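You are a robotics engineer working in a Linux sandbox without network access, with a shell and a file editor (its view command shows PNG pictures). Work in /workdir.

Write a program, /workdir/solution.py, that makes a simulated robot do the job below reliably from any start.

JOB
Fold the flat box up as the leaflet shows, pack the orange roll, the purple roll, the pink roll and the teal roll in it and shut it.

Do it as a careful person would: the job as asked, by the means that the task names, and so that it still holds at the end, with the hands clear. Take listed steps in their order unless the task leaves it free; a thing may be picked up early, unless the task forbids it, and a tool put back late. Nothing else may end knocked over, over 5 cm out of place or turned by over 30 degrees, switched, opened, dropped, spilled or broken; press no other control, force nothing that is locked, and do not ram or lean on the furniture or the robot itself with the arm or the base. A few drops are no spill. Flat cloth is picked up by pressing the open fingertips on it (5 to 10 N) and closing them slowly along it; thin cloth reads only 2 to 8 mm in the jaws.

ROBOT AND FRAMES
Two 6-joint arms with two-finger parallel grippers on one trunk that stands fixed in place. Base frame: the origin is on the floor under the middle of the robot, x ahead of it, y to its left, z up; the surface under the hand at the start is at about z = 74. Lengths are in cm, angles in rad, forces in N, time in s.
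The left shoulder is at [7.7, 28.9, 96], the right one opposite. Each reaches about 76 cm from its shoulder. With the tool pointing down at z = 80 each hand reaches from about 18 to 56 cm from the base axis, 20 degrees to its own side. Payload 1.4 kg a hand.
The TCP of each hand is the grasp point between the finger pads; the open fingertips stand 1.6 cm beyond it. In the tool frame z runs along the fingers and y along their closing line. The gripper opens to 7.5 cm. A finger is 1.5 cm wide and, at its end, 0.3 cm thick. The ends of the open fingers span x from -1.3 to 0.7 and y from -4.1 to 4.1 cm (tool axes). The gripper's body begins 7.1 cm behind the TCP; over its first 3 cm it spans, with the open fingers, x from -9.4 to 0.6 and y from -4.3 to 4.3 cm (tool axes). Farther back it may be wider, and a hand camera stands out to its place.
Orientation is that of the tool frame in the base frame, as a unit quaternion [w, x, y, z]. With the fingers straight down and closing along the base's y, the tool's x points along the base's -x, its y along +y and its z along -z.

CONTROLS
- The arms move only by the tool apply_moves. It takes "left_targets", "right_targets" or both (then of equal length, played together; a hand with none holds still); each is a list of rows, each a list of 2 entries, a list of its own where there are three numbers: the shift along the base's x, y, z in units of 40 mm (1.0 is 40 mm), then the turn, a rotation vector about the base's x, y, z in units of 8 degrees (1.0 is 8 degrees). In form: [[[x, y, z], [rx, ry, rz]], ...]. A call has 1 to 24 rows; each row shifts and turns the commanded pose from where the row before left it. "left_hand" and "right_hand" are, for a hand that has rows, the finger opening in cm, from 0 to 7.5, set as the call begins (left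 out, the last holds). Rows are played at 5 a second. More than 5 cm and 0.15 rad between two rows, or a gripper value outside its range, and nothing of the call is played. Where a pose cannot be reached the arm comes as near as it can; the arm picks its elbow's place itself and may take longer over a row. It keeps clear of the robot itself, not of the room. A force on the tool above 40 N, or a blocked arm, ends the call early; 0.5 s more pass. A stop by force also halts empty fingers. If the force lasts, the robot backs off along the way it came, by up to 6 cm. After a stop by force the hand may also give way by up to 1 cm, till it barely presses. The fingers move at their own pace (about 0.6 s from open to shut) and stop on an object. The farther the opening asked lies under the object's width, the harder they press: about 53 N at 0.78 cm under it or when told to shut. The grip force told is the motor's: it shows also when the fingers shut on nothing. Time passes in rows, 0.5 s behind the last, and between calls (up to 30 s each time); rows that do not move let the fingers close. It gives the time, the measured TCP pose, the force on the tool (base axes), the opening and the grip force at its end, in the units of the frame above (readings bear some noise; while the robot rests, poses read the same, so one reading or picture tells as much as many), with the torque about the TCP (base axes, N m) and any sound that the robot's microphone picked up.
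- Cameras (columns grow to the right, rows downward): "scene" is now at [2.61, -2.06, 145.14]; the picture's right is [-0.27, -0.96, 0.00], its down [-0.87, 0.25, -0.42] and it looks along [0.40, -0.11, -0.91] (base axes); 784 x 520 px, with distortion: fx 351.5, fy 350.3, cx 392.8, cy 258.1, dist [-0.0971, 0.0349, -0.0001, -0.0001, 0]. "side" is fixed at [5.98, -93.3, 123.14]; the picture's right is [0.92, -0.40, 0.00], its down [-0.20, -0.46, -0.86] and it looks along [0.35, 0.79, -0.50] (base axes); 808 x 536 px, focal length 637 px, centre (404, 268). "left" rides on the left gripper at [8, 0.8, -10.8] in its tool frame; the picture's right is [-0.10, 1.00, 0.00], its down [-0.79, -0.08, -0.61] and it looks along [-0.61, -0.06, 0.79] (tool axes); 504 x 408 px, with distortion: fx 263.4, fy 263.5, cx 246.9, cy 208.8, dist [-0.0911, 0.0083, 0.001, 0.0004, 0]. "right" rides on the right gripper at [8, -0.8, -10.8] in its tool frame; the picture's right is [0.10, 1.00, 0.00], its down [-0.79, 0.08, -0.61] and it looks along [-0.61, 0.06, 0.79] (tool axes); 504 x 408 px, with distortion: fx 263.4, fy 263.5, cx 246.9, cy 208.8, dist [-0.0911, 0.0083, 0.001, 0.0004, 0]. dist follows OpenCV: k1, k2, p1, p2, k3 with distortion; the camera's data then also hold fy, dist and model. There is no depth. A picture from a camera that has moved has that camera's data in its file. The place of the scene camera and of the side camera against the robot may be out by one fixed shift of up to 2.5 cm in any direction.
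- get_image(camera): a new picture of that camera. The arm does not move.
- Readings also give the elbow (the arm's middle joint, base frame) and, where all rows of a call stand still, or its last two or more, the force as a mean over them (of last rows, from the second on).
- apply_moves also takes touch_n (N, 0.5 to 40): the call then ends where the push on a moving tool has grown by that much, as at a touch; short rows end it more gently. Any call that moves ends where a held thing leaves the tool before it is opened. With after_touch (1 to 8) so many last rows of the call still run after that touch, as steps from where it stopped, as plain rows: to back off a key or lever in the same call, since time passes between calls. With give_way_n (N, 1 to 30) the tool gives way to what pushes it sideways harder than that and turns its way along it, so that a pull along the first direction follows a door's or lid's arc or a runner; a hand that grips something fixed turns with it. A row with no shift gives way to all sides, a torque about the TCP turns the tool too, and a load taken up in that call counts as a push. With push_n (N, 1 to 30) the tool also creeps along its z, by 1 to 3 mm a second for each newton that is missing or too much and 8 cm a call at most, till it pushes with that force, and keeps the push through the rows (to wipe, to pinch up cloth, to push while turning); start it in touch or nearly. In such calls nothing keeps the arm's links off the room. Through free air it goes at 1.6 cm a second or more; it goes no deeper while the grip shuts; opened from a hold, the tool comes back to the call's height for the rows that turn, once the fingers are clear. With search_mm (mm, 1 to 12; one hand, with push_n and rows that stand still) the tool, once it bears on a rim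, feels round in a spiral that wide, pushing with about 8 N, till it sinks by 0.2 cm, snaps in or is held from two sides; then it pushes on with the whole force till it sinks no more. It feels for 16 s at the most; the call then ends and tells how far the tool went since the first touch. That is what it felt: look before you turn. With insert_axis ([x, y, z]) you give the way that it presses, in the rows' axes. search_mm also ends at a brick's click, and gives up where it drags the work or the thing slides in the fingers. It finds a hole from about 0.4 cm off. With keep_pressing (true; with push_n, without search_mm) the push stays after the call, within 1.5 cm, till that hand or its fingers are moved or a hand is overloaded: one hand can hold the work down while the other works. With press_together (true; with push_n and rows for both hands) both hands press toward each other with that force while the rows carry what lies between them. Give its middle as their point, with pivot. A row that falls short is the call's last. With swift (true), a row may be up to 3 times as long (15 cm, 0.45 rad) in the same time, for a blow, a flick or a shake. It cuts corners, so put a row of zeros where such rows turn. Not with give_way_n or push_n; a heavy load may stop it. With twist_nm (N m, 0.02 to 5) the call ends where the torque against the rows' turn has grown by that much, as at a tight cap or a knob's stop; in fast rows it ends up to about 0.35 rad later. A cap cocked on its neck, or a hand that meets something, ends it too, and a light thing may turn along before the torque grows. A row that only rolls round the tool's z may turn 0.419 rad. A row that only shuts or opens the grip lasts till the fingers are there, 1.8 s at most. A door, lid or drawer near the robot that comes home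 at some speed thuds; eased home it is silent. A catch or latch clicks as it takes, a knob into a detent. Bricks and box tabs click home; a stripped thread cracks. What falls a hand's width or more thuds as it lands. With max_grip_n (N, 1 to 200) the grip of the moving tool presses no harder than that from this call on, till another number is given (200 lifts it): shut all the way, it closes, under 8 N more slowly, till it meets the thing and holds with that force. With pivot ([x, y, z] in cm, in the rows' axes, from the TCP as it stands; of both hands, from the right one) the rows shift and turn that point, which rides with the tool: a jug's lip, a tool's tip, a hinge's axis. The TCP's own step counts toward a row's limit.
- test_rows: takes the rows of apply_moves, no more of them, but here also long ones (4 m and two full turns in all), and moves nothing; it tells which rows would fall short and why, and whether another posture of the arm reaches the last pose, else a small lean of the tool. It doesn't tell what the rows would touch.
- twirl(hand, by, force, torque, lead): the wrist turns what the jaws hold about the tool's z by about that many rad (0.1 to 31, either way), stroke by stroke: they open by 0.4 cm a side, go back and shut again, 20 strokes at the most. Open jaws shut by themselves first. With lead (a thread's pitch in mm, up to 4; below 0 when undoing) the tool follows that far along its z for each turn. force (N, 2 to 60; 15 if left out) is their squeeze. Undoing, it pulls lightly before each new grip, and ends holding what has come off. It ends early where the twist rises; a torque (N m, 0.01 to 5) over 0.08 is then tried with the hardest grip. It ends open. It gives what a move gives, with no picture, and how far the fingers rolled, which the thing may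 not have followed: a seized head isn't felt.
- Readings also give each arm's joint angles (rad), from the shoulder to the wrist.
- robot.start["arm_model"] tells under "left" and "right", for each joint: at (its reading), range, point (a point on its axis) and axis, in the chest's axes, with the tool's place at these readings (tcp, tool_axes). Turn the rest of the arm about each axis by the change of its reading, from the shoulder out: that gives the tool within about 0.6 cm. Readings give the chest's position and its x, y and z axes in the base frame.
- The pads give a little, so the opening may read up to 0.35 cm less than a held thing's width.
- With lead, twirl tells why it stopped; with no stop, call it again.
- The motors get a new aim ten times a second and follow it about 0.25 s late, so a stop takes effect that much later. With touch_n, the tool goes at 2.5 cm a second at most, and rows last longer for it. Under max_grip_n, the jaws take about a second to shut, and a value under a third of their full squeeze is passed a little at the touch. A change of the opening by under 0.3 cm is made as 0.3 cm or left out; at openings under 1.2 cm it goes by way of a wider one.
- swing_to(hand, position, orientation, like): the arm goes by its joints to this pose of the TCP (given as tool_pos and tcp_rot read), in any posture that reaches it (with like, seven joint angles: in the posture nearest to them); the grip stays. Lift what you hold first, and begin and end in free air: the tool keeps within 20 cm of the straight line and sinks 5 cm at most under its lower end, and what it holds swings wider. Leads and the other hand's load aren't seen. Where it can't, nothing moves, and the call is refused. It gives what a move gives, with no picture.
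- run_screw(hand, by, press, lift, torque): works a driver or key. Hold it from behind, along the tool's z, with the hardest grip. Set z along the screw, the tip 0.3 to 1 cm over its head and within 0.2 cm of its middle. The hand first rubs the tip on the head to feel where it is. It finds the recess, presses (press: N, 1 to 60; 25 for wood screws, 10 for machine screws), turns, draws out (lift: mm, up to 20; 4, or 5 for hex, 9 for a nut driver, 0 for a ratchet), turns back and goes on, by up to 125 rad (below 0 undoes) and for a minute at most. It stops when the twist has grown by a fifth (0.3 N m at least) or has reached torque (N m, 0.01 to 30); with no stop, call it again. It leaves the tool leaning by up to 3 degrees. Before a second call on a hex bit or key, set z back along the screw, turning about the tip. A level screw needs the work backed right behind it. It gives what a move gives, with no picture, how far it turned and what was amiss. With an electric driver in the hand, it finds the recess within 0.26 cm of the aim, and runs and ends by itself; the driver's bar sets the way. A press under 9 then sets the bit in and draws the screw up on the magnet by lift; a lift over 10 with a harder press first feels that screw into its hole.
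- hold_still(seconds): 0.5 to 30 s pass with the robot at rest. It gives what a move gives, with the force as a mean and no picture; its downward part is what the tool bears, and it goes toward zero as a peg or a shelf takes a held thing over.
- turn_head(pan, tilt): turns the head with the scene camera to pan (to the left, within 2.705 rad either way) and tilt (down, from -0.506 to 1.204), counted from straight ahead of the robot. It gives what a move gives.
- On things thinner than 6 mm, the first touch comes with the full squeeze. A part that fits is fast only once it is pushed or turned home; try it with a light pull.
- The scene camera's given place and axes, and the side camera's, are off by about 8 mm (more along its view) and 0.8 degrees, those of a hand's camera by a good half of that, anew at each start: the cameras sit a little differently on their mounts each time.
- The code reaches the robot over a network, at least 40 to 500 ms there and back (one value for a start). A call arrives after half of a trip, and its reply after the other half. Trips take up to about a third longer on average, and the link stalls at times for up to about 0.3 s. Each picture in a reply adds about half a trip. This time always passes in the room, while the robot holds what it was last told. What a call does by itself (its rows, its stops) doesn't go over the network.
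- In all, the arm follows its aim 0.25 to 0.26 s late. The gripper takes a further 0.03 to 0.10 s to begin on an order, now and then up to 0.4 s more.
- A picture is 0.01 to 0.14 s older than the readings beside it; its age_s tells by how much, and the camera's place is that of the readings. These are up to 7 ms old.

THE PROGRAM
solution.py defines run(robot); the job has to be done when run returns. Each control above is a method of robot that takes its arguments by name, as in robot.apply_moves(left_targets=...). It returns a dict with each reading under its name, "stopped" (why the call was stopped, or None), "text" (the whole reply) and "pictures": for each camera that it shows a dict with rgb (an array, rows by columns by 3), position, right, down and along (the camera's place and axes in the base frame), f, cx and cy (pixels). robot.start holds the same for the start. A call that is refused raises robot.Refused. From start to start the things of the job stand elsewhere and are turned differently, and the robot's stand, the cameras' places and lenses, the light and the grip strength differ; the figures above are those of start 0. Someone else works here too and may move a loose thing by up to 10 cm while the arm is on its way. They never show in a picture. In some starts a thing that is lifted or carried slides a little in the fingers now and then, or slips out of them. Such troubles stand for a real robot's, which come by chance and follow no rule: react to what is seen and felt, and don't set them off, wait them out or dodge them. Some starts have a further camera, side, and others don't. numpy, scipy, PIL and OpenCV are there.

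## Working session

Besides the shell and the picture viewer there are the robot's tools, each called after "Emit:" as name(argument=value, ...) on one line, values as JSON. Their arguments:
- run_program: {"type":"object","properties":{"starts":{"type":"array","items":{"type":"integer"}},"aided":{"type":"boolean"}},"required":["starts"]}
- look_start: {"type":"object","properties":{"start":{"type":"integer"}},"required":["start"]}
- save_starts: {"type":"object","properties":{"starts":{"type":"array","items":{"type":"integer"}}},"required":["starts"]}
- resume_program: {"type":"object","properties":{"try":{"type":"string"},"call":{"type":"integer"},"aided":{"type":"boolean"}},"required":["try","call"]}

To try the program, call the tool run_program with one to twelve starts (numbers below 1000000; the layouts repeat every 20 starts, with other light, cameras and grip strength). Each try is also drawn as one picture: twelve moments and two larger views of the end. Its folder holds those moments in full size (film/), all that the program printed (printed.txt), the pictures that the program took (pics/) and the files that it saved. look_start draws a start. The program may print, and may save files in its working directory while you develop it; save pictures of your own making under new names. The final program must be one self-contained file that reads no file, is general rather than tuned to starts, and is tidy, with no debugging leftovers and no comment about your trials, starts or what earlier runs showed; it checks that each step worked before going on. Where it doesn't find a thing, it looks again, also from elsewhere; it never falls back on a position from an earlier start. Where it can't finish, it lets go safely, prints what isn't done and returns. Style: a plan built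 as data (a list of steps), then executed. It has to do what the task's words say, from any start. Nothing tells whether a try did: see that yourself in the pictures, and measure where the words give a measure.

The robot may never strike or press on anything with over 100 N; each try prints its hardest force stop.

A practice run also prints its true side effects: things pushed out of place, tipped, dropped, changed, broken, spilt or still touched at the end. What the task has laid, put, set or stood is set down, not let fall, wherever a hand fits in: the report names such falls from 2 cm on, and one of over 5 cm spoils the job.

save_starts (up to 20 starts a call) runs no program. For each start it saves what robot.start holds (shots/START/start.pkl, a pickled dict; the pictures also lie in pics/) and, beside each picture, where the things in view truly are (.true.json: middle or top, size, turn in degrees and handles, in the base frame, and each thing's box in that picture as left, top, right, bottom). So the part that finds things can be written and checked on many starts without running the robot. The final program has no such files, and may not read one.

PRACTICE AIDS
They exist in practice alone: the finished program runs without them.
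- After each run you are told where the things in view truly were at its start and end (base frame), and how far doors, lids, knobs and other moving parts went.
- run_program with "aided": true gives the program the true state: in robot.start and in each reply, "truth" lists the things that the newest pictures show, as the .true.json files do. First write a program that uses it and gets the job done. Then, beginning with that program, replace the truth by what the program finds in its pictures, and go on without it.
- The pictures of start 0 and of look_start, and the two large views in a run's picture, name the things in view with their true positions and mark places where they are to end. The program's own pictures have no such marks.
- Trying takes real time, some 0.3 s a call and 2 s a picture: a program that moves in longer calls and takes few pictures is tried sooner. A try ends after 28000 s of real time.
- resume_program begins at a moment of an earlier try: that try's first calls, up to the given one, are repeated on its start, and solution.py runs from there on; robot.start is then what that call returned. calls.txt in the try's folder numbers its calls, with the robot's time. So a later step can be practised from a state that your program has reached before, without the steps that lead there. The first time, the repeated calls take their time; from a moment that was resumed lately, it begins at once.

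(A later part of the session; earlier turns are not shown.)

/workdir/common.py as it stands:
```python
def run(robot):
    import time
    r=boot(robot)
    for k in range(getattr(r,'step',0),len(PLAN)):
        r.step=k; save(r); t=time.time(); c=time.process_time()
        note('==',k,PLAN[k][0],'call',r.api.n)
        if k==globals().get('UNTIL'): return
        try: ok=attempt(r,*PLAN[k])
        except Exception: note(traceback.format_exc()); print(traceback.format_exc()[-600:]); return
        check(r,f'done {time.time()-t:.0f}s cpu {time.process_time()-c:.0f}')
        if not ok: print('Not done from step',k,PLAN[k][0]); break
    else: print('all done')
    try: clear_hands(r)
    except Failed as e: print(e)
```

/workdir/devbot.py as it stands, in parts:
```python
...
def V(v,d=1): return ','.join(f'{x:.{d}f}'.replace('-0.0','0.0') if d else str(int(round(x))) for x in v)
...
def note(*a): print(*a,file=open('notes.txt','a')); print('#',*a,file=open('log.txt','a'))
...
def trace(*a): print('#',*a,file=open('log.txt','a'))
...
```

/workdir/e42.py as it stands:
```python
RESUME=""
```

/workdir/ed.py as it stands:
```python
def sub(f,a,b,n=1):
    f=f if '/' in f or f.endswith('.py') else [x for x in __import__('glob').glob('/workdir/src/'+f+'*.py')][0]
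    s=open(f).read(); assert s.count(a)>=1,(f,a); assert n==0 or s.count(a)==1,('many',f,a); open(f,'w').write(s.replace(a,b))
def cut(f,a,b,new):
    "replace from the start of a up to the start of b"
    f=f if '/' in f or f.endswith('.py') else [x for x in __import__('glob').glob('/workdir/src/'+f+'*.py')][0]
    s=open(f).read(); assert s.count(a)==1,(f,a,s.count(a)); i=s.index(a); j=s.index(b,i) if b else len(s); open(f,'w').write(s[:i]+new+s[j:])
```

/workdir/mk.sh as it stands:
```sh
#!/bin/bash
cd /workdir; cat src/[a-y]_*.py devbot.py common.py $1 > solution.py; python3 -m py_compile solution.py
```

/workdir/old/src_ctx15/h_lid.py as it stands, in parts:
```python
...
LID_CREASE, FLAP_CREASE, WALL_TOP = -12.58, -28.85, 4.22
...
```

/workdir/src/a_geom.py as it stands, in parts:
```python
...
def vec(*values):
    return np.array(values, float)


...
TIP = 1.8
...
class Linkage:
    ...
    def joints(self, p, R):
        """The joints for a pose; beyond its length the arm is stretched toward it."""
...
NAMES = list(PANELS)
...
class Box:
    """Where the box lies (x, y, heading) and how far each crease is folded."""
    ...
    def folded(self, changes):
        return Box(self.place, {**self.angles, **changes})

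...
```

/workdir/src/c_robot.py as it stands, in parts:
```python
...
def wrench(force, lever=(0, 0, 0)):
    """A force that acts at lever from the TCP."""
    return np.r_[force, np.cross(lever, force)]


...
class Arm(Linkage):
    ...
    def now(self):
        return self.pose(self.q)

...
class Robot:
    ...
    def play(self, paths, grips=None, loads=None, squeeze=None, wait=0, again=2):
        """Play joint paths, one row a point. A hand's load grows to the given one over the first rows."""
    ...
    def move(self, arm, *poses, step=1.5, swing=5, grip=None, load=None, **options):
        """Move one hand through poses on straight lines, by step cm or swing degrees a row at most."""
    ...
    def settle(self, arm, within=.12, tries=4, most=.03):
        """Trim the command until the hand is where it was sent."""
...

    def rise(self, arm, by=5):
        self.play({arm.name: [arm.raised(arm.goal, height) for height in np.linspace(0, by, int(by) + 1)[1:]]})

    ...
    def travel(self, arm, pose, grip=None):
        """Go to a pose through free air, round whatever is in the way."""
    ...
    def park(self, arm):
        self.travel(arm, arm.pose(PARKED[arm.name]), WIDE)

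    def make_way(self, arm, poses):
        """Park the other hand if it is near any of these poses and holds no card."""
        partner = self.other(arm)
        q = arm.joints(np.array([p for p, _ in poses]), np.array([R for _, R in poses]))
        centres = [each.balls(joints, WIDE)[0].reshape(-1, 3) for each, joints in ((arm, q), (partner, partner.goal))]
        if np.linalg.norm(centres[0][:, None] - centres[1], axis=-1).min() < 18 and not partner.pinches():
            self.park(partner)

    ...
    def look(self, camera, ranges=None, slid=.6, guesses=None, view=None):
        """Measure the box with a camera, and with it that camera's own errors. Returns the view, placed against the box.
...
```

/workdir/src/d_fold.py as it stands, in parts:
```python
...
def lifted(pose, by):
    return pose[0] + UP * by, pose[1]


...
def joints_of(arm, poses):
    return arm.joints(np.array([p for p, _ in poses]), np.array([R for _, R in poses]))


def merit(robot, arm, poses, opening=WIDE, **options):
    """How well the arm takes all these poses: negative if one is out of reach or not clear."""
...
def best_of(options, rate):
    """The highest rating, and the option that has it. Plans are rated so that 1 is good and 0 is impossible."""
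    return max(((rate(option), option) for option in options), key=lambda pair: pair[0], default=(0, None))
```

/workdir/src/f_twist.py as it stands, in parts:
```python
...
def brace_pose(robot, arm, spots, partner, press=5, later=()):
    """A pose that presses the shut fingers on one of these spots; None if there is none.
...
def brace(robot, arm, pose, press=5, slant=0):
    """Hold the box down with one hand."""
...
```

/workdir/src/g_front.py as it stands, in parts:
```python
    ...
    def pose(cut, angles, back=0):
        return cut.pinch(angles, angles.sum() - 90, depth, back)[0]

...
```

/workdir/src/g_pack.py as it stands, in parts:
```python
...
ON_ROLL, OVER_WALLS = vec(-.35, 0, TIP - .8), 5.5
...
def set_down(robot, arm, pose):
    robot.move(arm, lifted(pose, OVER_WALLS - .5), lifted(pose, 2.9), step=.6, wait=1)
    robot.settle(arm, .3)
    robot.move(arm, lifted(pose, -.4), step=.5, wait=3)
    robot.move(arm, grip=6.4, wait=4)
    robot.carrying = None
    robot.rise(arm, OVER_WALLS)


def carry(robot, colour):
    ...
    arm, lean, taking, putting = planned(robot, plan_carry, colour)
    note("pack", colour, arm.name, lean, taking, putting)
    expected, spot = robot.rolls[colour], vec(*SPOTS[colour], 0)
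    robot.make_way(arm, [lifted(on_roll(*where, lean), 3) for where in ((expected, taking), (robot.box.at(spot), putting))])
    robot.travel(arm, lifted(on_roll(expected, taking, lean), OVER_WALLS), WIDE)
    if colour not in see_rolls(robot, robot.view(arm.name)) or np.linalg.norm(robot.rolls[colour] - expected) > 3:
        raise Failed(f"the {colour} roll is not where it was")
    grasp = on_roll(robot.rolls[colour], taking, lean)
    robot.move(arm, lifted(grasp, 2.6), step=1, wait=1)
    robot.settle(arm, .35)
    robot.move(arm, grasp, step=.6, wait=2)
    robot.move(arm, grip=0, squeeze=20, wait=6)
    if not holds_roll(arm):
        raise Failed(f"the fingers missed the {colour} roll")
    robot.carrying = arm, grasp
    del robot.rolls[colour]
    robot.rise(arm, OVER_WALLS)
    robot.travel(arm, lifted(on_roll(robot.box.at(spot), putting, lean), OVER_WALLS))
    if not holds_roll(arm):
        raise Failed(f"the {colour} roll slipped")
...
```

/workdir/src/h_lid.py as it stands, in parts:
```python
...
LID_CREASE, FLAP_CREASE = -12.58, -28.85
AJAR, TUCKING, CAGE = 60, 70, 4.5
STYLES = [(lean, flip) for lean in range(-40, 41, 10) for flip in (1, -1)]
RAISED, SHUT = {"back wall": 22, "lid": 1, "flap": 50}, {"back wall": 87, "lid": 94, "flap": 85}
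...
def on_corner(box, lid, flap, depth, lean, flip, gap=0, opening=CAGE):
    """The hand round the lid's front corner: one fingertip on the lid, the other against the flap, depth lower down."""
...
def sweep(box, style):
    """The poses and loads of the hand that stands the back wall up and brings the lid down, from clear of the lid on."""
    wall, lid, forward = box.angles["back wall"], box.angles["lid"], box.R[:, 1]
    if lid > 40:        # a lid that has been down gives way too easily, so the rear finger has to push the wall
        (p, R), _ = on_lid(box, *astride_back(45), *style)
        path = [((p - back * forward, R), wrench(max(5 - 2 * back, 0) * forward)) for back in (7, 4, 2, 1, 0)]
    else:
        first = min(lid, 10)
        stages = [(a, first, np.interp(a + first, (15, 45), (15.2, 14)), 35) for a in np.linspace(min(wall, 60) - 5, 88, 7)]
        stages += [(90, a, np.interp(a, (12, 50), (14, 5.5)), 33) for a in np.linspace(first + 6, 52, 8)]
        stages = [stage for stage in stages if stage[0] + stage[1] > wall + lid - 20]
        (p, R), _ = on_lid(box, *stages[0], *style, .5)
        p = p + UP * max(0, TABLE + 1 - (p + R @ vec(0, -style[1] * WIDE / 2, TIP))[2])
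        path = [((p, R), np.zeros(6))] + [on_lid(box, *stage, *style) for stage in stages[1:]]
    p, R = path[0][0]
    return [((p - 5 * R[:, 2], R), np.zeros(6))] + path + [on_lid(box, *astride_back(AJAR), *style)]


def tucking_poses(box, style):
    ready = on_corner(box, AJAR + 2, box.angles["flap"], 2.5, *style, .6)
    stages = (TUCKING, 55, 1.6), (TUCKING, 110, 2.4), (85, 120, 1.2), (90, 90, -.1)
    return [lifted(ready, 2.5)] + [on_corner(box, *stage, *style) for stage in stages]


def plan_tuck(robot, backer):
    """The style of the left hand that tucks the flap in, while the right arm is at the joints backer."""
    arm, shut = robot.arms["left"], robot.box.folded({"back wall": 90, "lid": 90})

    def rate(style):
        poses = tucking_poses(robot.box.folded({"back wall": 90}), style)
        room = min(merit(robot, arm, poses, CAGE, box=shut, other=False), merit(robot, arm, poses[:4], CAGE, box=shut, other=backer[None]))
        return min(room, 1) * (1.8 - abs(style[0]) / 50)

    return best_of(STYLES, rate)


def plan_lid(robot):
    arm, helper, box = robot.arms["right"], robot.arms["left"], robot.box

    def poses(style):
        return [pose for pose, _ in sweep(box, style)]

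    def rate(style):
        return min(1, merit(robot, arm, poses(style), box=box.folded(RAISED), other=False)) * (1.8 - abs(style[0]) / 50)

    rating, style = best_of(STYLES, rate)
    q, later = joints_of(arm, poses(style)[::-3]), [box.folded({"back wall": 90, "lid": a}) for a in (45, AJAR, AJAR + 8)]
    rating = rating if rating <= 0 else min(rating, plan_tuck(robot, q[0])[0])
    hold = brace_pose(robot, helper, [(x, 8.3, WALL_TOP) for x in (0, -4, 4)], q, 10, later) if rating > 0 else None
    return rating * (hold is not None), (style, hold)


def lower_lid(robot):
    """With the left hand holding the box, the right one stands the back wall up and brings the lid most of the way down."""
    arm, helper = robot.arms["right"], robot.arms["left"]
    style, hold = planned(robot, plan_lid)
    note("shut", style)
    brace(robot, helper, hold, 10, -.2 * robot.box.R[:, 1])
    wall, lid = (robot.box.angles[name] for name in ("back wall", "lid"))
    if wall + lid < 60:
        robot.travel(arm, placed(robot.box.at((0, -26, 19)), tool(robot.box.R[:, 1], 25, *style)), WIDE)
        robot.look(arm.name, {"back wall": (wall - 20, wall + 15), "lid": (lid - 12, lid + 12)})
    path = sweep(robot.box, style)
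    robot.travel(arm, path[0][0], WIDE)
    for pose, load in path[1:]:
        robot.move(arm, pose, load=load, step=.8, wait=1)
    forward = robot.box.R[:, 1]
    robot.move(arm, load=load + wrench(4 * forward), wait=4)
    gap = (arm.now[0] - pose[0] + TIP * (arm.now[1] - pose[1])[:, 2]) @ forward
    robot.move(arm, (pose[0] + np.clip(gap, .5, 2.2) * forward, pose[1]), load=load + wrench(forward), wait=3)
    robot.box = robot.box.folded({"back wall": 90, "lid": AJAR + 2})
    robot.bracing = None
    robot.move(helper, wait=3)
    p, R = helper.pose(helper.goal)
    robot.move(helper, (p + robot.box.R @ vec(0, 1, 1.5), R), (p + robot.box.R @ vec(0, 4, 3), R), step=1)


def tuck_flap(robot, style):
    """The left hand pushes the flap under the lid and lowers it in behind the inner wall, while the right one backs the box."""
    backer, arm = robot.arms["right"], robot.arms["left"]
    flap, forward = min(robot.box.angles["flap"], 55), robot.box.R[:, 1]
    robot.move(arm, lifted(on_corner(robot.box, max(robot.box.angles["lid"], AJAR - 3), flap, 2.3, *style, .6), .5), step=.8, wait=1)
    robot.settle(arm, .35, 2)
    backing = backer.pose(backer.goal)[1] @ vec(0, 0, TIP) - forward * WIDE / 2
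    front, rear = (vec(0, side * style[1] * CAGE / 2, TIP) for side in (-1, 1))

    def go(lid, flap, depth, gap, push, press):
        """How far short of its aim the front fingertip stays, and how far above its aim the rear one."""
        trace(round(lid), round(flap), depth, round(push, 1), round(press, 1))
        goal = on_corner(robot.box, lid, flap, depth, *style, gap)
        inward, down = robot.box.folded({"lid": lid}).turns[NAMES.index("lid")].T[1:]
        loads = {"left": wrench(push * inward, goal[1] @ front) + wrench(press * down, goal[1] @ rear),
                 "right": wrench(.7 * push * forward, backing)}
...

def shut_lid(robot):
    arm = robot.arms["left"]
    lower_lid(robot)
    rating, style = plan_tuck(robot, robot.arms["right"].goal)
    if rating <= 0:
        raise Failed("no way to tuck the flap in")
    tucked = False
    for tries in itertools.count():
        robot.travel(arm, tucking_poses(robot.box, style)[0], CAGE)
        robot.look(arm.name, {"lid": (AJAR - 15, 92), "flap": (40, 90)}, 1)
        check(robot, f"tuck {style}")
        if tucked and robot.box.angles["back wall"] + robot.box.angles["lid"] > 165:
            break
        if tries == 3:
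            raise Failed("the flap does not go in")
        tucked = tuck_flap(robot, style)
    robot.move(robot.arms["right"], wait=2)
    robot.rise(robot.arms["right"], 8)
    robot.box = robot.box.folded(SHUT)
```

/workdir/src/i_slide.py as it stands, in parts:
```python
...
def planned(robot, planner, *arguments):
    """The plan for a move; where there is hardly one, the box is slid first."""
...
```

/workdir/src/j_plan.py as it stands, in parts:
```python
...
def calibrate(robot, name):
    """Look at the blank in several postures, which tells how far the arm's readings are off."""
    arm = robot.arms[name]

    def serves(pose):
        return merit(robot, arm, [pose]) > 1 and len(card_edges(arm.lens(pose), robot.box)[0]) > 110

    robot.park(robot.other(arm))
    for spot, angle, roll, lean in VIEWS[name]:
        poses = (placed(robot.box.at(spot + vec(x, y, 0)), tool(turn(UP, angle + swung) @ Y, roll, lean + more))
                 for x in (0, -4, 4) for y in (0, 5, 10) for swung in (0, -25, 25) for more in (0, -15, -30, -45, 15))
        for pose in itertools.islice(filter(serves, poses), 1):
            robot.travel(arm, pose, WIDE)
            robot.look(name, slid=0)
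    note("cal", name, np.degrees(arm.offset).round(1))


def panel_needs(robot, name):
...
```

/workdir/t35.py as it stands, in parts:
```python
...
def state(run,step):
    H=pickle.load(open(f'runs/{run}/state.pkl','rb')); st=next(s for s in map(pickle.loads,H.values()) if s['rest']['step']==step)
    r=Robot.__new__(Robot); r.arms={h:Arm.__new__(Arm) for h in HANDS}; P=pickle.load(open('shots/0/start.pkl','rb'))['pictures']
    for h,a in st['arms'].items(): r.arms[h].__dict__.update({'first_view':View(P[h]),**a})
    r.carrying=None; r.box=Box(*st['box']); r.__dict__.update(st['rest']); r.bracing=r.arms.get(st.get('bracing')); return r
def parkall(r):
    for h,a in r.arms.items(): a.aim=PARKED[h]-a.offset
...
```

```bash
cd /workdir; cp -r src old/src_ctx23; cat ed.py; python3 - <<'E'
from ed import *
sub('j_plan','''            robot.look(name, slid=0)
''','''            robot.look(name, slid=0)
    robot.park(arm)
    robot.look("scene", slid=0)
''')
sub('c_robot','''    def rise(self, arm, by=5):''','''    def lower(self, arm, pose, heights):
        """Bring the hand down over a pose, and at each of these heights take out what it has strayed."""
        stray = np.zeros(3)
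        for height in heights:
            p, R = lifted(pose, height)
            self.move(arm, (p - stray, R), step=.6, wait=1)
            stray = np.clip(stray + .7 * (arm.now[0] - p + TIP * (arm.now[1] - R)[:, 2]), -1, 1) * vec(1, 1, .6)

    def rise(self, arm, by=5):''')
sub('g_pack','''    robot.move(arm, lifted(pose, OVER_WALLS - .5), lifted(pose, 2.9), step=.6, wait=1)
    robot.settle(arm, .3)
    robot.move(arm, lifted(pose, -.4), step=.5, wait=3)
''','''    robot.lower(arm, pose, (OVER_WALLS - .3, 4.4, 3.6, 2.8, 1.6, -.4))
    robot.move(arm, wait=1)
''')
sub('g_pack','''    robot.move(arm, lifted(grasp, 2.6), step=1, wait=1)
    robot.settle(arm, .35)
    robot.move(arm, grasp, step=.6, wait=2)
''','''    robot.lower(arm, grasp, (4.4, 3.5, 2.7, 1.9, 1, 0))
''')
sub('h_lid','AJAR, TUCKING, CAGE = 60, 70, 4.5','''AJAR, TUCKING = 60, 70
CAGE, LOOSE, UNDER = 5, 6, 2    # the jaws' opening round the lid's corner and as they leave it, and the depth of the front fingertip''')
cut('h_lid','def tucking_poses','def plan_tuck','''def tucking_poses(box, style):
    ready = on_corner(box, AJAR + 2, box.angles["flap"], 2.5, *style, .6)
    stages = (TUCKING, 55, 1.6), (TUCKING, 115, UNDER), (85, 120, UNDER), (90, 90, -.1)
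    return [lifted(ready, 2.5)] + [on_corner(box, *stage, *style) for stage in stages]


''')
sub('h_lid','''merit(robot, arm, poses(style), box=box.folded(RAISED), other=False))''','''merit(robot, arm, poses(style), other=False))''')
sub('h_lid','''    hold = brace_pose(robot, helper, [(x, 8.3, WALL_TOP) for x in (0, -4, 4)], q, 10, later) if rating > 0 else None
    return rating * (hold is not None), (style, hold)''','''    stop = brace_pose(robot, helper, [(x, 9.5, 2.6) for x in (0, -3, 3)], q, 0, later) if rating > 0 else None
    return rating * (stop is not None), (style, stop)''')
sub('h_lid','''    """With the left hand holding the box, the right one stands the back wall up and brings the lid most of the way down."""
    arm, helper = robot.arms["right"], robot.arms["left"]
    style, hold = planned(robot, plan_lid)
    note("shut", style)
    brace(robot, helper, hold, 10, -.2 * robot.box.R[:, 1])
''','''    """With the left hand as a stop before the box, the right one stands the back wall up and brings the lid most of the way down."""
    arm, helper = robot.arms["right"], robot.arms["left"]
    style, stop = planned(robot, plan_lid)
    note("shut", style, ((stop[0] + TIP * stop[1][:, 2] - robot.box.origin) @ robot.box.R).round(1), (stop[1][:, 2] @ robot.box.R).round(1))
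    before = stop[0] + 1.5 * robot.box.R[:, 1], stop[1]
    robot.make_way(helper, [stop, lifted(stop, 6)])
    robot.travel(helper, lifted(before, 5), 0)
    robot.move(helper, before, stop, step=1, wait=1)
''')
sub('h_lid','''    robot.bracing = None
    robot.move(helper, wait=3)
    p, R = helper.pose(helper.goal)
    robot.move(helper, (p + robot.box.R @ vec(0, 1, 1.5), R), (p + robot.box.R @ vec(0, 4, 3), R), step=1)
''','''    robot.move(helper, lifted(before, 1), (before[0] + robot.box.R @ vec(0, 2, 4), stop[1]), step=1)
''')
cut('h_lid','    front, rear = (vec(0, side * style[1]','def shut_lid','''    press = 0

    def go(lid, flap, depth, gap, push, press, opening=CAGE):
        """How far above its aim the rear fingertip stays."""
        trace(round(lid), round(flap), depth, round(push, 1), round(press, 1))
        goal, rear = on_corner(robot.box, lid, flap, depth, *style, gap, opening), vec(0, style[1] * opening / 2, TIP)
        inward, down = robot.box.folded({"lid": lid}).turns[NAMES.index("lid")].T[1:]
        loads = {"left": wrench(push * inward, goal[1] @ (rear * vec(1, -1, 1))) + wrench(press * down, goal[1] @ rear),
                 "right": wrench(.7 * push * forward, backing)}
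        paths = {"left": np.linspace(arm.goal, arm.joints(*goal), 5)[1:], "right": [backer.goal]}
        robot.play(paths, {"left": opening} if abs(arm.opening - opening) > .4 else None, loads, wait=1)
        return (arm.now[0] - goal[0] + (arm.now[1] - goal[1]) @ rear)[2]

    high = go(TUCKING, flap, 1.6, .6, 0, 0)
    for push, beyond in ((5.3, .55), (6.8, .9), (8.3, 1.3)):
        for angle, depth, gap, share in ((flap + 15, 1.8, 0, .3), (85, UNDER, -.2, .6), (100, UNDER, -beyond, .85), (100, UNDER, -beyond, 1)):
            press = np.clip(press + np.clip(1.5 * high, -1, 1), -4, 3)
            high = go(TUCKING, angle, depth, gap, share * push, press)
        for lid, more in ((76, 1), (81, 2), (85, 3.5)):
            high = go(lid, 100, UNDER, -beyond, push, press + more)
        if high < .5:
            go(86, 85, 1, .3, 0, max(press, 0) + 3, LOOSE)
            for force in (6, 9, 1):
                go(88, 90, -.1, 0, 0, force, LOOSE)
            break
        high = go(75, 100, UNDER, -beyond, .6 * push, press) * 0        # the flap's edge stands on the wall top
    else:
        go(TUCKING, flap, 1.6, .6, 0, 0, LOOSE)
        high = 1
    robot.rise(arm, 7)
    robot.box = robot.box.folded({"lid": 88, "flap": 86} if high < .5 else {"lid": TUCKING, "flap": flap})
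    return high < .5


''')
E
sed -n '/^def tuck_flap/,/^def shut_lid/p' src/h_lid.py
```

```text
def sub(f,a,b,n=1):
    f=f if '/' in f or f.endswith('.py') else [x for x in __import__('glob').glob('/workdir/src/'+f+'*.py')][0]
    s=open(f).read(); assert s.count(a)>=1,(f,a); assert n==0 or s.count(a)==1,('many',f,a); open(f,'w').write(s.replace(a,b))
def cut(f,a,b,new):
    "replace from the start of a up to the start of b"
    f=f if '/' in f or f.endswith('.py') else [x for x in __import__('glob').glob('/workdir/src/'+f+'*.py')][0]
    s=open(f).read(); assert s.count(a)==1,(f,a,s.count(a)); i=s.index(a); j=s.index(b,i) if b else len(s); open(f,'w').write(s[:i]+new+s[j:])
def tuck_flap(robot, style):
    """The left hand pushes the flap under the lid and lowers it in behind the inner wall, while the right one backs the box."""
    backer, arm = robot.arms["right"], robot.arms["left"]
    flap, forward = min(robot.box.angles["flap"], 55), robot.box.R[:, 1]
    robot.move(arm, lifted(on_corner(robot.box, max(robot.box.angles["lid"], AJAR - 3), flap, 2.3, *style, .6), .5), step=.8, wait=1)
    robot.settle(arm, .35, 2)
    backing = backer.pose(backer.goal)[1] @ vec(0, 0, TIP) - forward * WIDE / 2
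    press = 0

    def go(lid, flap, depth, gap, push, press, opening=CAGE):
        """How far above its aim the rear fingertip stays."""
        trace(round(lid), round(flap), depth, round(push, 1), round(press, 1))
        goal, rear = on_corner(robot.box, lid, flap, depth, *style, gap, opening), vec(0, style[1] * opening / 2, TIP)
        inward, down = robot.box.folded({"lid": lid}).turns[NAMES.index("lid")].T[1:]
        loads = {"left": wrench(push * inward, goal[1] @ (rear * vec(1, -1, 1))) + wrench(press * down, goal[1] @ rear),
                 "right": wrench(.7 * push * forward, backing)}
        paths = {"left": np.linspace(arm.goal, arm.joints(*goal), 5)[1:], "right": [backer.goal]}
        robot.play(paths, {"left": opening} if abs(arm.opening - opening) > .4 else None, loads, wait=1)
        return (arm.now[0] - goal[0] + (arm.now[1] - goal[1]) @ rear)[2]

    high = go(TUCKING, flap, 1.6, .6, 0, 0)
    for push, beyond in ((5.3, .55), (6.8, .9), (8.3, 1.3)):
        for angle, depth, gap, share in ((flap + 15, 1.8, 0, .3), (85, UNDER, -.2, .6), (100, UNDER, -beyond, .85), (100, UNDER, -beyond, 1)):
            press = np.clip(press + np.clip(1.5 * high, -1, 1), -4, 3)
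            high = go(TUCKING, angle, depth, gap, share * push, press)
        for lid, more in ((76, 1), (81, 2), (85, 3.5)):
            high = go(lid, 100, UNDER, -beyond, push, press + more)
        if high < .5:
            go(86, 85, 1, .3, 0, max(press, 0) + 3, LOOSE)
            for force in (6, 9, 1):
                go(88, 90, -.1, 0, 0, force, LOOSE)
            break
        high = go(75, 100, UNDER, -beyond, .6 * push, press) * 0        # the flap's edge stands on the wall top
    else:
        go(TUCKING, flap, 1.6, .6, 0, 0, LOOSE)
        high = 1
    robot.rise(arm, 7)
    robot.box = robot.box.folded({"lid": 88, "flap": 86} if high < .5 else {"lid": TUCKING, "flap": flap})
    return high < .5


def shut_lid(robot):
```

```bash
cd /workdir; export OMP_NUM_THREADS=1 OPENBLAS_NUM_THREADS=1; python3 - <<'E'
from ed import *
cut('h_lid','''    press = 0

    def go''','''    def go''','''
''')
cut('h_lid','    high = go(TUCKING, flap, 1.6, .6, 0, 0)','def shut_lid','''    press, stages = 0, [(flap, 1.6, .6, 0), (flap + 15, 1.8, 0, 1.5), (85, UNDER, -.2, 3.2)]
    for push, beyond in ((5.3, .55), (6.8, .9), (8.3, 1.3)):
        for stage in stages + [(100, UNDER, -beyond, force) for force in (push - .8, push)]:
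            press = np.clip(press + np.clip(1.5 * go(TUCKING, *stage, press), -1, 1), -4, 3)
        for lid, more in ((76, 1), (81, 2), (85, 3.5)):
            tucked = go(lid, 100, UNDER, -beyond, push, press + more) < .5
        if tucked:
            go(86, 85, 1, .3, 0, max(press, 0) + 3, LOOSE)
            for force in (6, 9, 1):
                go(88, 90, -.1, 0, 0, force, LOOSE)
            break
        stages = []     # the flap's edge stands on the wall top, so it has to be pushed further under
        go(77, 100, UNDER, -beyond, push, press)
    else:
        go(TUCKING, flap, 1.6, .6, 0, 0, LOOSE)
    robot.rise(arm, 7)
    robot.box = robot.box.folded({"lid": 88, "flap": 86} if tucked else {"lid": TUCKING, "flap": flap})
    return tucked


''')
E
./mk.sh e42.py; cat > t41.py <<'E'
from t35 import *
for s in sys.argv[1:]:
    r=state(f'112_start{s}',20); parkall(r); t=time.time(); r.wary=0
    out=f'{s} {r.box.place.round()}'
    for ang in ({},{"back wall":56,"lid":56,"flap":55},{"back wall":50,"lid":28}):
        b=r.box; r.box=b.folded(ang)
        k,(style,stop)=plan_lid(r)
        out+=f' | {k:.2f} {style}'
        if k>0:
            q=joints_of(r.arms['right'],[sweep(r.box,style)[-1][0]])[0]
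            out+=f" {V((stop[0]+TIP*stop[1][:,2]-b.origin)@b.R)} {V(stop[1][:,2]@b.R)}"
            for c in (4.5,5,5.5)[:3 if not ang else 0]:
                S.CAGE=c; on_corner.__defaults__=(0,c); kk,st=plan_tuck(r,q); out+=f' c{c}:{kk:.2f}{st}'
            S.CAGE=5; on_corner.__defaults__=(0,5)
        r.box=b
    print(out,f'{time.time()-t:.0f}s',flush=True)
E
(python3 t41.py 22 23 24 27 28 & python3 t41.py 30 32 33 34 39; wait)
```

```text
22 [ 41. -13.   1.] | 1.02 (-10, 1) -3.0,9.5,2.6 0.0,-0.7,-0.7 c4.5:1.60(10, -1) c5:1.02(10, -1) c5.5:0.10(20, -1) | 1.19 (0, 1) -3.0,9.5,2.6 0.0,-0.7,-0.7 | -0.00 (-40, 1) 4s
30 [ 39. -12.  -0.] | 1.02 (-10, 1) 3.0,9.5,2.6 0.0,-0.7,-0.7 c4.5:1.60(10, -1) c5:1.02(10, -1) c5.5:0.13(10, -1) | 1.19 (0, 1) 3.0,9.5,2.6 0.0,-0.7,-0.7 | -0.00 (-40, 1) 4s
23 [ 41. -12.  -1.] | 1.02 (-10, 1) -3.0,9.5,2.6 0.0,-0.7,-0.7 c4.5:1.60(10, -1) c5:1.02(10, -1) c5.5:0.10(20, -1) | 1.19 (0, 1) -3.0,9.5,2.6 0.0,-0.7,-0.7 | -0.00 (-40, 1) 3s
32 [ 41. -11.   9.] | 0.91 (-20, 1) 3.0,9.5,2.6 -0.3,-0.6,-0.7 c4.5:1.60(10, -1) c5:0.91(10, -1) c5.5:0.02(10, -1) | 1.02 (-10, 1) 3.0,9.5,2.6 -0.3,-0.6,-0.7 | -0.00 (-40, 1) 4s
24 [ 40. -12.  -4.] | 1.19 (0, 1) -3.0,9.5,2.6 0.0,-0.7,-0.7 c4.5:1.60(10, -1) c5:1.19(10, -1) c5.5:0.32(10, -1) | 1.19 (0, 1) -3.0,9.5,2.6 0.0,-0.7,-0.7 | -0.00 (-40, 1) 4s
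33 [ 39. -17. -11.] | 1.03 (0, 1) -3.0,9.5,2.6 0.3,-0.6,-0.7 c4.5:1.32(20, -1) c5:1.03(20, -1) c5.5:0.29(20, -1) | 1.03 (0, 1) -3.0,9.5,2.6 0.3,-0.6,-0.7 | -0.00 (-40, 1) 3s
27 [ 39. -11.  -4.] | 1.19 (0, 1) 3.0,9.5,2.6 0.0,-0.7,-0.7 c4.5:1.60(10, -1) c5:1.19(10, -1) c5.5:0.32(10, -1) | 1.19 (0, 1) 3.0,9.5,2.6 0.0,-0.7,-0.7 | -0.00 (-40, 1) 4s
34 [ 40. -13.  -1.] | 1.02 (-10, 1) -3.0,9.5,2.6 0.0,-0.7,-0.7 c4.5:1.60(10, -1) c5:1.02(10, -1) c5.5:0.10(20, -1) | 1.19 (0, 1) -3.0,9.5,2.6 0.0,-0.7,-0.7 | -0.00 (-40, 1) 4s
28 [ 42. -14.   8.] | 0.76 (-20, 1) -3.0,9.5,2.6 -0.2,-0.6,-0.7 c4.5:1.40(20, -1) c5:0.76(20, -1) c5.5:0.02(10, 1) | 0.86 (-10, 1) -3.0,9.5,2.6 -0.2,-0.6,-0.7 | -0.00 (-40, 1) 4s
39 [ 41. -11.  -1.] | 1.19 (0, 1) 3.0,9.5,2.6 0.0,-0.7,-0.7 c4.5:1.60(10, -1) c5:1.19(10, -1) c5.5:0.32(10, -1) | 1.19 (0, 1) 3.0,9.5,2.6 0.0,-0.7,-0.7 | -0.00 (-40, 1) 4s
```

```bash
cd /workdir; export OMP_NUM_THREADS=1 OPENBLAS_NUM_THREADS=1; python3 - <<'E'
from ed import *
cut('h_lid','def plan_lid','def lower_lid','''def plan_lid(robot):
    """The styles of the hands that sweep the lid down and tuck the flap in, and the pose in which the left one stops the box."""
    arm, helper, box = robot.arms["right"], robot.arms["left"], robot.box
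    shape = box if box.angles["lid"] > SPRUNG_LID else box.folded(RAISED)

    def poses(style):
        return [pose for pose, _ in sweep(box, style)]

    def rate(style):
        return min(1, merit(robot, arm, poses(style), box=shape, other=False)) * (1.8 - abs(style[0]) / 50)

    rating, style = best_of(STYLES, rate)
    if rating <= 0:
        return 0, None
    q, later = joints_of(arm, poses(style)[::-3]), [box.folded({"back wall": 90, "lid": a}) for a in (45, AJAR, AJAR + 8)]
    other_rating, other_style = plan_tuck(robot, q[0])
    stop = brace_pose(robot, helper, [(x, 9.5, 2.6) for x in (0, -3, 3)], q, 0, later) if other_rating > 0 else None
    return min(rating, other_rating) * (stop is not None), (style, other_style, stop)


''')
sub('h_lid','AJAR, TUCKING = 60, 70','SPRUNG_LID, AJAR, TUCKING = 40, 60, 70')
sub('h_lid','    if lid > 40:        # a lid','    if lid > SPRUNG_LID:        # a lid')
sub('h_lid','def lower_lid(robot):','def lower_lid(robot, style, stop):')
sub('h_lid','''    style, stop = planned(robot, plan_lid)
''','')
cut('h_lid','    gap = (arm.now[0] - pose[0]','    robot.move(helper, lifted(before','''    gap = np.clip((arm.now[0] - pose[0] + TIP * (arm.now[1] - pose[1])[:, 2]) @ forward, .5, 2.2)
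    robot.move(arm, (pose[0] + gap * forward, pose[1]), load=load + wrench(forward), wait=3)
    robot.box = Box(robot.box.place + (gap - .5) * forward, {**robot.box.angles, "back wall": 90, "lid": AJAR + 2})
''')
cut('h_lid','    lower_lid(robot)\n','    tucked = False','''    sweeping, style, stop = planned(robot, plan_lid)
    lower_lid(robot, sweeping, stop)
''')
sub('h_lid','''merit(robot, arm, poses[:4], CAGE, box=shut, other=backer[None]))''','''merit(robot, arm, poses[:4], CAGE, box=shut, other=backer[None]) + .3)''')
E
./mk.sh e42.py; cat > t41.py <<'E'
from t35 import *
for s in sys.argv[1:]:
    r=state(f'112_start{s}',20); parkall(r); t=time.time(); r.wary=0
    out=f'{s} {r.box.place.round()}'
    for ang in ({},{"back wall":56,"lid":56,"flap":55},{"back wall":50,"lid":28},{"back wall":85,"lid":82}):
        b=r.box; r.box=b.folded(ang)
        k,pl=plan_lid(r)
        out+=f' | {k:.2f}'
        if k>0:
            style,st2,stop=pl
            out+=f" {style}{st2} {V((stop[0]+TIP*stop[1][:,2]-b.origin)@b.R)} {V(stop[1][:,2]@b.R)}"
            if not ang:
              q=joints_of(r.arms['right'],[sweep(r.box,style)[-1][0]]); a=r.arms['left']; shut=b.folded({"back wall":90,"lid":90})
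              out+=str([round(merit(r,a,[p],CAGE,box=shut,other=q),1) for p in tucking_poses(b.folded({"back wall":90}),st2)])
        r.box=b
    print(out.replace('np.float64',''),f'{time.time()-t:.0f}s',flush=True)
E
(python3 t41.py 22 24 28 & python3 t41.py 30 33; wait); sed -n 1,60p mock.py
```

```text
22 [ 41. -13.   1.] | 1.50 (-10, 1)(10, -1) -3.0,9.5,2.6 0.0,-0.7,-0.7[(1.7), (1.2), (0.6), (1.1), (0.5)] | 1.60 (0, 1)(10, -1) -3.0,9.5,2.6 0.0,-0.7,-0.7 | 1.50 (-10, 1)(10, -1) -3.0,9.5,2.6 0.0,-0.7,-0.7 | 1.60 (0, 1)(10, -1) -3.0,9.5,2.6 0.0,-0.7,-0.7 5s
30 [ 39. -12.  -0.] | 1.50 (-10, 1)(10, -1) 3.0,9.5,2.6 0.0,-0.7,-0.7[(2.7), (2.3), (0.6), (1.4), (0.5)] | 1.60 (0, 1)(10, -1) 3.0,9.5,2.6 0.0,-0.7,-0.7 | 1.50 (-10, 1)(10, -1) 3.0,9.5,2.6 0.0,-0.7,-0.7 | 1.60 (0, 1)(10, -1) 3.0,9.5,2.6 0.0,-0.7,-0.7 5s
33 [ 39. -17. -11.] | 1.33 (0, 1)(20, -1) -3.0,9.5,2.6 0.3,-0.6,-0.7[(2.2), (2.0), (0.7), (1.0), (0.7)] | 1.33 (0, 1)(20, -1) -3.0,9.5,2.6 0.3,-0.6,-0.7 | 1.28 (-10, 1)(20, -1) -3.0,9.5,2.6 0.3,-0.6,-0.7 | 1.33 (0, 1)(20, -1) -3.0,9.5,2.6 0.1,-0.7,-0.7 4s
24 [ 40. -12.  -4.] | 1.60 (0, 1)(10, -1) -3.0,9.5,2.6 0.0,-0.7,-0.7[(2.1), (2.0), (0.7), (1.1), (0.6)] | 1.60 (0, 1)(10, -1) -3.0,9.5,2.6 0.0,-0.7,-0.7 | 1.50 (-10, 1)(10, -1) -3.0,9.5,2.6 0.0,-0.7,-0.7 | 1.60 (0, 1)(10, -1) 0.0,9.5,2.6 0.0,-0.7,-0.7 5s
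28 [ 42. -14.   8.] | 1.18 (-20, 1)(20, -1) -3.0,9.5,2.6 -0.2,-0.6,-0.7[(3.0), (2.2), (0.5), (1.3), (0.5)] | 1.28 (-10, 1)(20, -1) -3.0,9.5,2.6 -0.2,-0.6,-0.7 | 1.18 (-20, 1)(20, -1) -3.0,9.5,2.6 -0.2,-0.6,-0.7 | 1.28 (-10, 1)(20, -1) 0.0,9.5,2.6 -0.1,-0.7,-0.7 5s
"""Dry run without physics or pictures. usage: mock.py start [call]"""
import sys,pickle,json,glob,os,copy,types,numpy as np,cv2
from scipy.spatial.transform import Rotation as Rt
G={'__name__':'sol'}; exec(compile(open('/workdir/solution.py').read(),'solution.py','exec'),G)
def frames():
    f=sys._getframe()
    while f: yield f; f=f.f_back
def inside(n): return next((f for f in frames() if f.f_code.co_name==n),None)
LEAF={0:(60.5,-21,-6),1:(64.5,-30.5,14),2:(60,-29.5,14),3:(67.5,-12,10),4:(59,-20,0),5:(52.5,-15,14),6:(58.5,-25.5,2),7:(55,-24.5,-2),8:(60,-30,4),9:(64,-18,8)}
class Refused(Exception): pass
class Mock:
    Refused=Refused
    def __init__(s,i):
        s.start=st=pickle.load(open(f'/workdir/shots/{i}/start.pkl','rb')); s.T=T={}
        for f in glob.glob(f'/workdir/shots/{i}/pics/*.true.json'):
            for t in json.load(open(f))['things']: T[t['name']]=t
        st['truth']=[]; s.o={k:copy.deepcopy(v) for k,v in st.items() if k not in('pictures','truth','arm_model')}; s.o['text']=''
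        s.rolls={n[:-5]:np.array(t['centre'][:2]) for n,t in T.items() if n.endswith(' roll')}
    def reply(s):
        r=G.get('CUR'); f=inside('land'); s.o['heard']='click, click' if inside('press_home') else None
        for h,a in r.arms.items():
            p,R=a.pose(a.aim); s.o[h+'_tool_pos']=list(p); s.o[h+'_tcp_rot']=list(np.roll(Rt.from_matrix(R).as_quat(),1)); s.o[h+"_force"]=[0,0,8 if f and f.f_locals.get('height',1)<.1 else 0]; s.o[h+'_torque']=[0,0,0]
        s.o['time_s']+=1; s.o['stopped']=None; return dict(s.o)
    def apply_moves(s,**k):
        for h in('left','right'):
            if h+'_hand' in k: assert h+'_targets' in k; s.o[h+'_opening']=k[h+'_hand'] or (5.2 if inside('carry') and not inside('slide') else .9 if inside('roll_front') and not inside('brace') else .2)
            f=inside('fold')
            if f and h+'_targets' in k and 'opening' in f.f_locals and not inside('lift_thumb'): s.o[h+'_opening']=f.f_locals['opening']-f.f_locals['squash']; s.o[h+'_finger_force']=5
            assert len(k.get(h+'_targets',[]))<=24 and np.isfinite(np.array(k.get(h+'_targets',[0]))).all()
        f=inside('set_down')
        if f and inside('carry'): s.rolls[inside('carry').f_locals['colour']]=(f.f_locals['pose'][0]+f.f_locals['pose'][1]@G['ON_ROLL'])[:2]
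        return s.reply()
    def swing_to(s,**k): return s.reply()
    hold_still=turn_head=swing_to
i=int(sys.argv[1]); m=Mock(i); tb=m.T['flat box']; rng=np.random.default_rng(int(os.environ.get('SEED',0)))
def look(r,camera,ranges=None,slid=.6,guesses=None,view=None):
    r.box=r.box or G['Box']((*tb['centre'][:2],(tb['yaw']+360)%360-180))
    if inside('stand_up') and ranges and inside('stand_up').f_locals['name'].endswith('side'): r.box=r.box.folded({n:min(r.box.angles[n],82) for n in ranges})
    if camera!='scene' and not inside('calibrate'): r.box=G['Box'](r.box.place+rng.normal(0,1,3)*[.1,.1,.4]*(5 if inside('slide') else 1),r.box.angles)
G['Robot'].look=look; G['Robot'].view=lambda r,c:None; G['find_box']=lambda v,k:True; G['find_roll']=lambda v,c,*a:None if a else m.rolls[c]
TR=np.mean(list(m.rolls.values()),0); L=LEAF.get(i,(TR[0]+20,TR[1]-33,5)); G['find_leaflet']=lambda v:(np.array([*L[:2],74.]),-G['turn'](G['UP'],L[2])@G['X'])
os.makedirs(f'/tmp/mock{i}',exist_ok=True); os.chdir(f'/tmp/mock{i}'); G['MOCK']=True; [os.remove(f) for f in glob.glob('*.txt')]
if len(sys.argv)>2:
    H=pickle.load(open(glob.glob(f'/workdir/runs/{G["RESUME"]}*/state.pkl')[0],'rb')); t=[t for t,v in H.items() if pickle.loads(v)['n']==int(sys.argv[2])][0]
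    m.start['time_s']=m.o['time_s']=t
G['run'](m)
```

```bash
cd /workdir && ls && wc -l src/*.py solution.py && cat mk.sh && cat e42.py
```

```text
__pycache__
c.sh
cam.py
cc.sh
common.py
devbot.py
dg.sh
dv.py
dw.py
e17.py
e18.py
e19.py
e20.py
e21.py
e22.py
e23.py
e24.py
e25.py
e26.py
e27.py
e28.py
e29.py
e30.py
e31.py
e32.py
e33.py
e33t.py
e34.py
e35.py
e36.py
e37.py
e38.py
e39.py
e40.py
e41.py
e42.py
e43.py
e44.py
e45.py
e46.py
e47.py
e48.py
e49.py
ed.py
f.sh
flatfit.py
l.sh
lk.py
mk.sh
mock.py
mont.py
old
p.sh
p1.py
p2.py
p3.py
p4.py
pics
rl.py
runs
shots
show.sh
solution.py
src
start0
t11.py
t12.py
t13.py
t14.py
t15.py
t16.py
t17.py
t18.py
t19.py
t20.py
t21.py
t22.py
t23.py
t24.py
t25.py
t26.py
t27.py
t28.py
t29.py
t30.py
t31.py
t32.py
t33.py
t34.py
t35.py
t36.py
t37.py
t38.py
t39.py
t40.py
t41.py
tk.py
tv.py
v
   287 src/a_geom.py
   241 src/b_vision.py
    78 src/b_where.py
   393 src/c_robot.py
    43 src/d_fold.py
   329 src/e_roll.py
   135 src/f_twist.py
   257 src/g_front.py
   101 src/g_pack.py
   229 src/h_lid.py
   136 src/i_slide.py
   283 src/j_plan.py
  2624 solution.py
  5136 total
#!/bin/bash
cd /workdir; cat src/[a-y]_*.py devbot.py common.py $1 > solution.py; python3 -m py_compile solution.py
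RESUME=""
```

```bash
cd /workdir && export OMP_NUM_THREADS=1 OPENBLAS_NUM_THREADS=1 && ./mk.sh e42.py && (time timeout 560 python3 mock.py 0) 2>&1 | tail -40
```

```text
 pair[0], default=(0, None))
  File "solution.py", line 1042, in <genexpr>
    return max(((rate(option), option) for option in options), key=lambda pair: pair[0], default=(0, None))
                 ~~~~^^^^^^^^
  File "solution.py", line 1637, in rate
    room = cut.room(poses(cut), 5, 8, NAMES).min()
                    ~~~~~^^^^^
  File "solution.py", line 1634, in poses
    return [on_front(cut, *UNDER, back=6)] + [on_front(cut, *stage) for stage in (UNDER, *LIFTING, *ROLLING, *SHEARING[::3])]
            ~~~~~~~~^^^^^^^^^^^^^^^^^^^^^
TypeError: Value after * must be an iterable, not int


real	0m54.993s
user	0m53.439s
sys	0m1.310s
```

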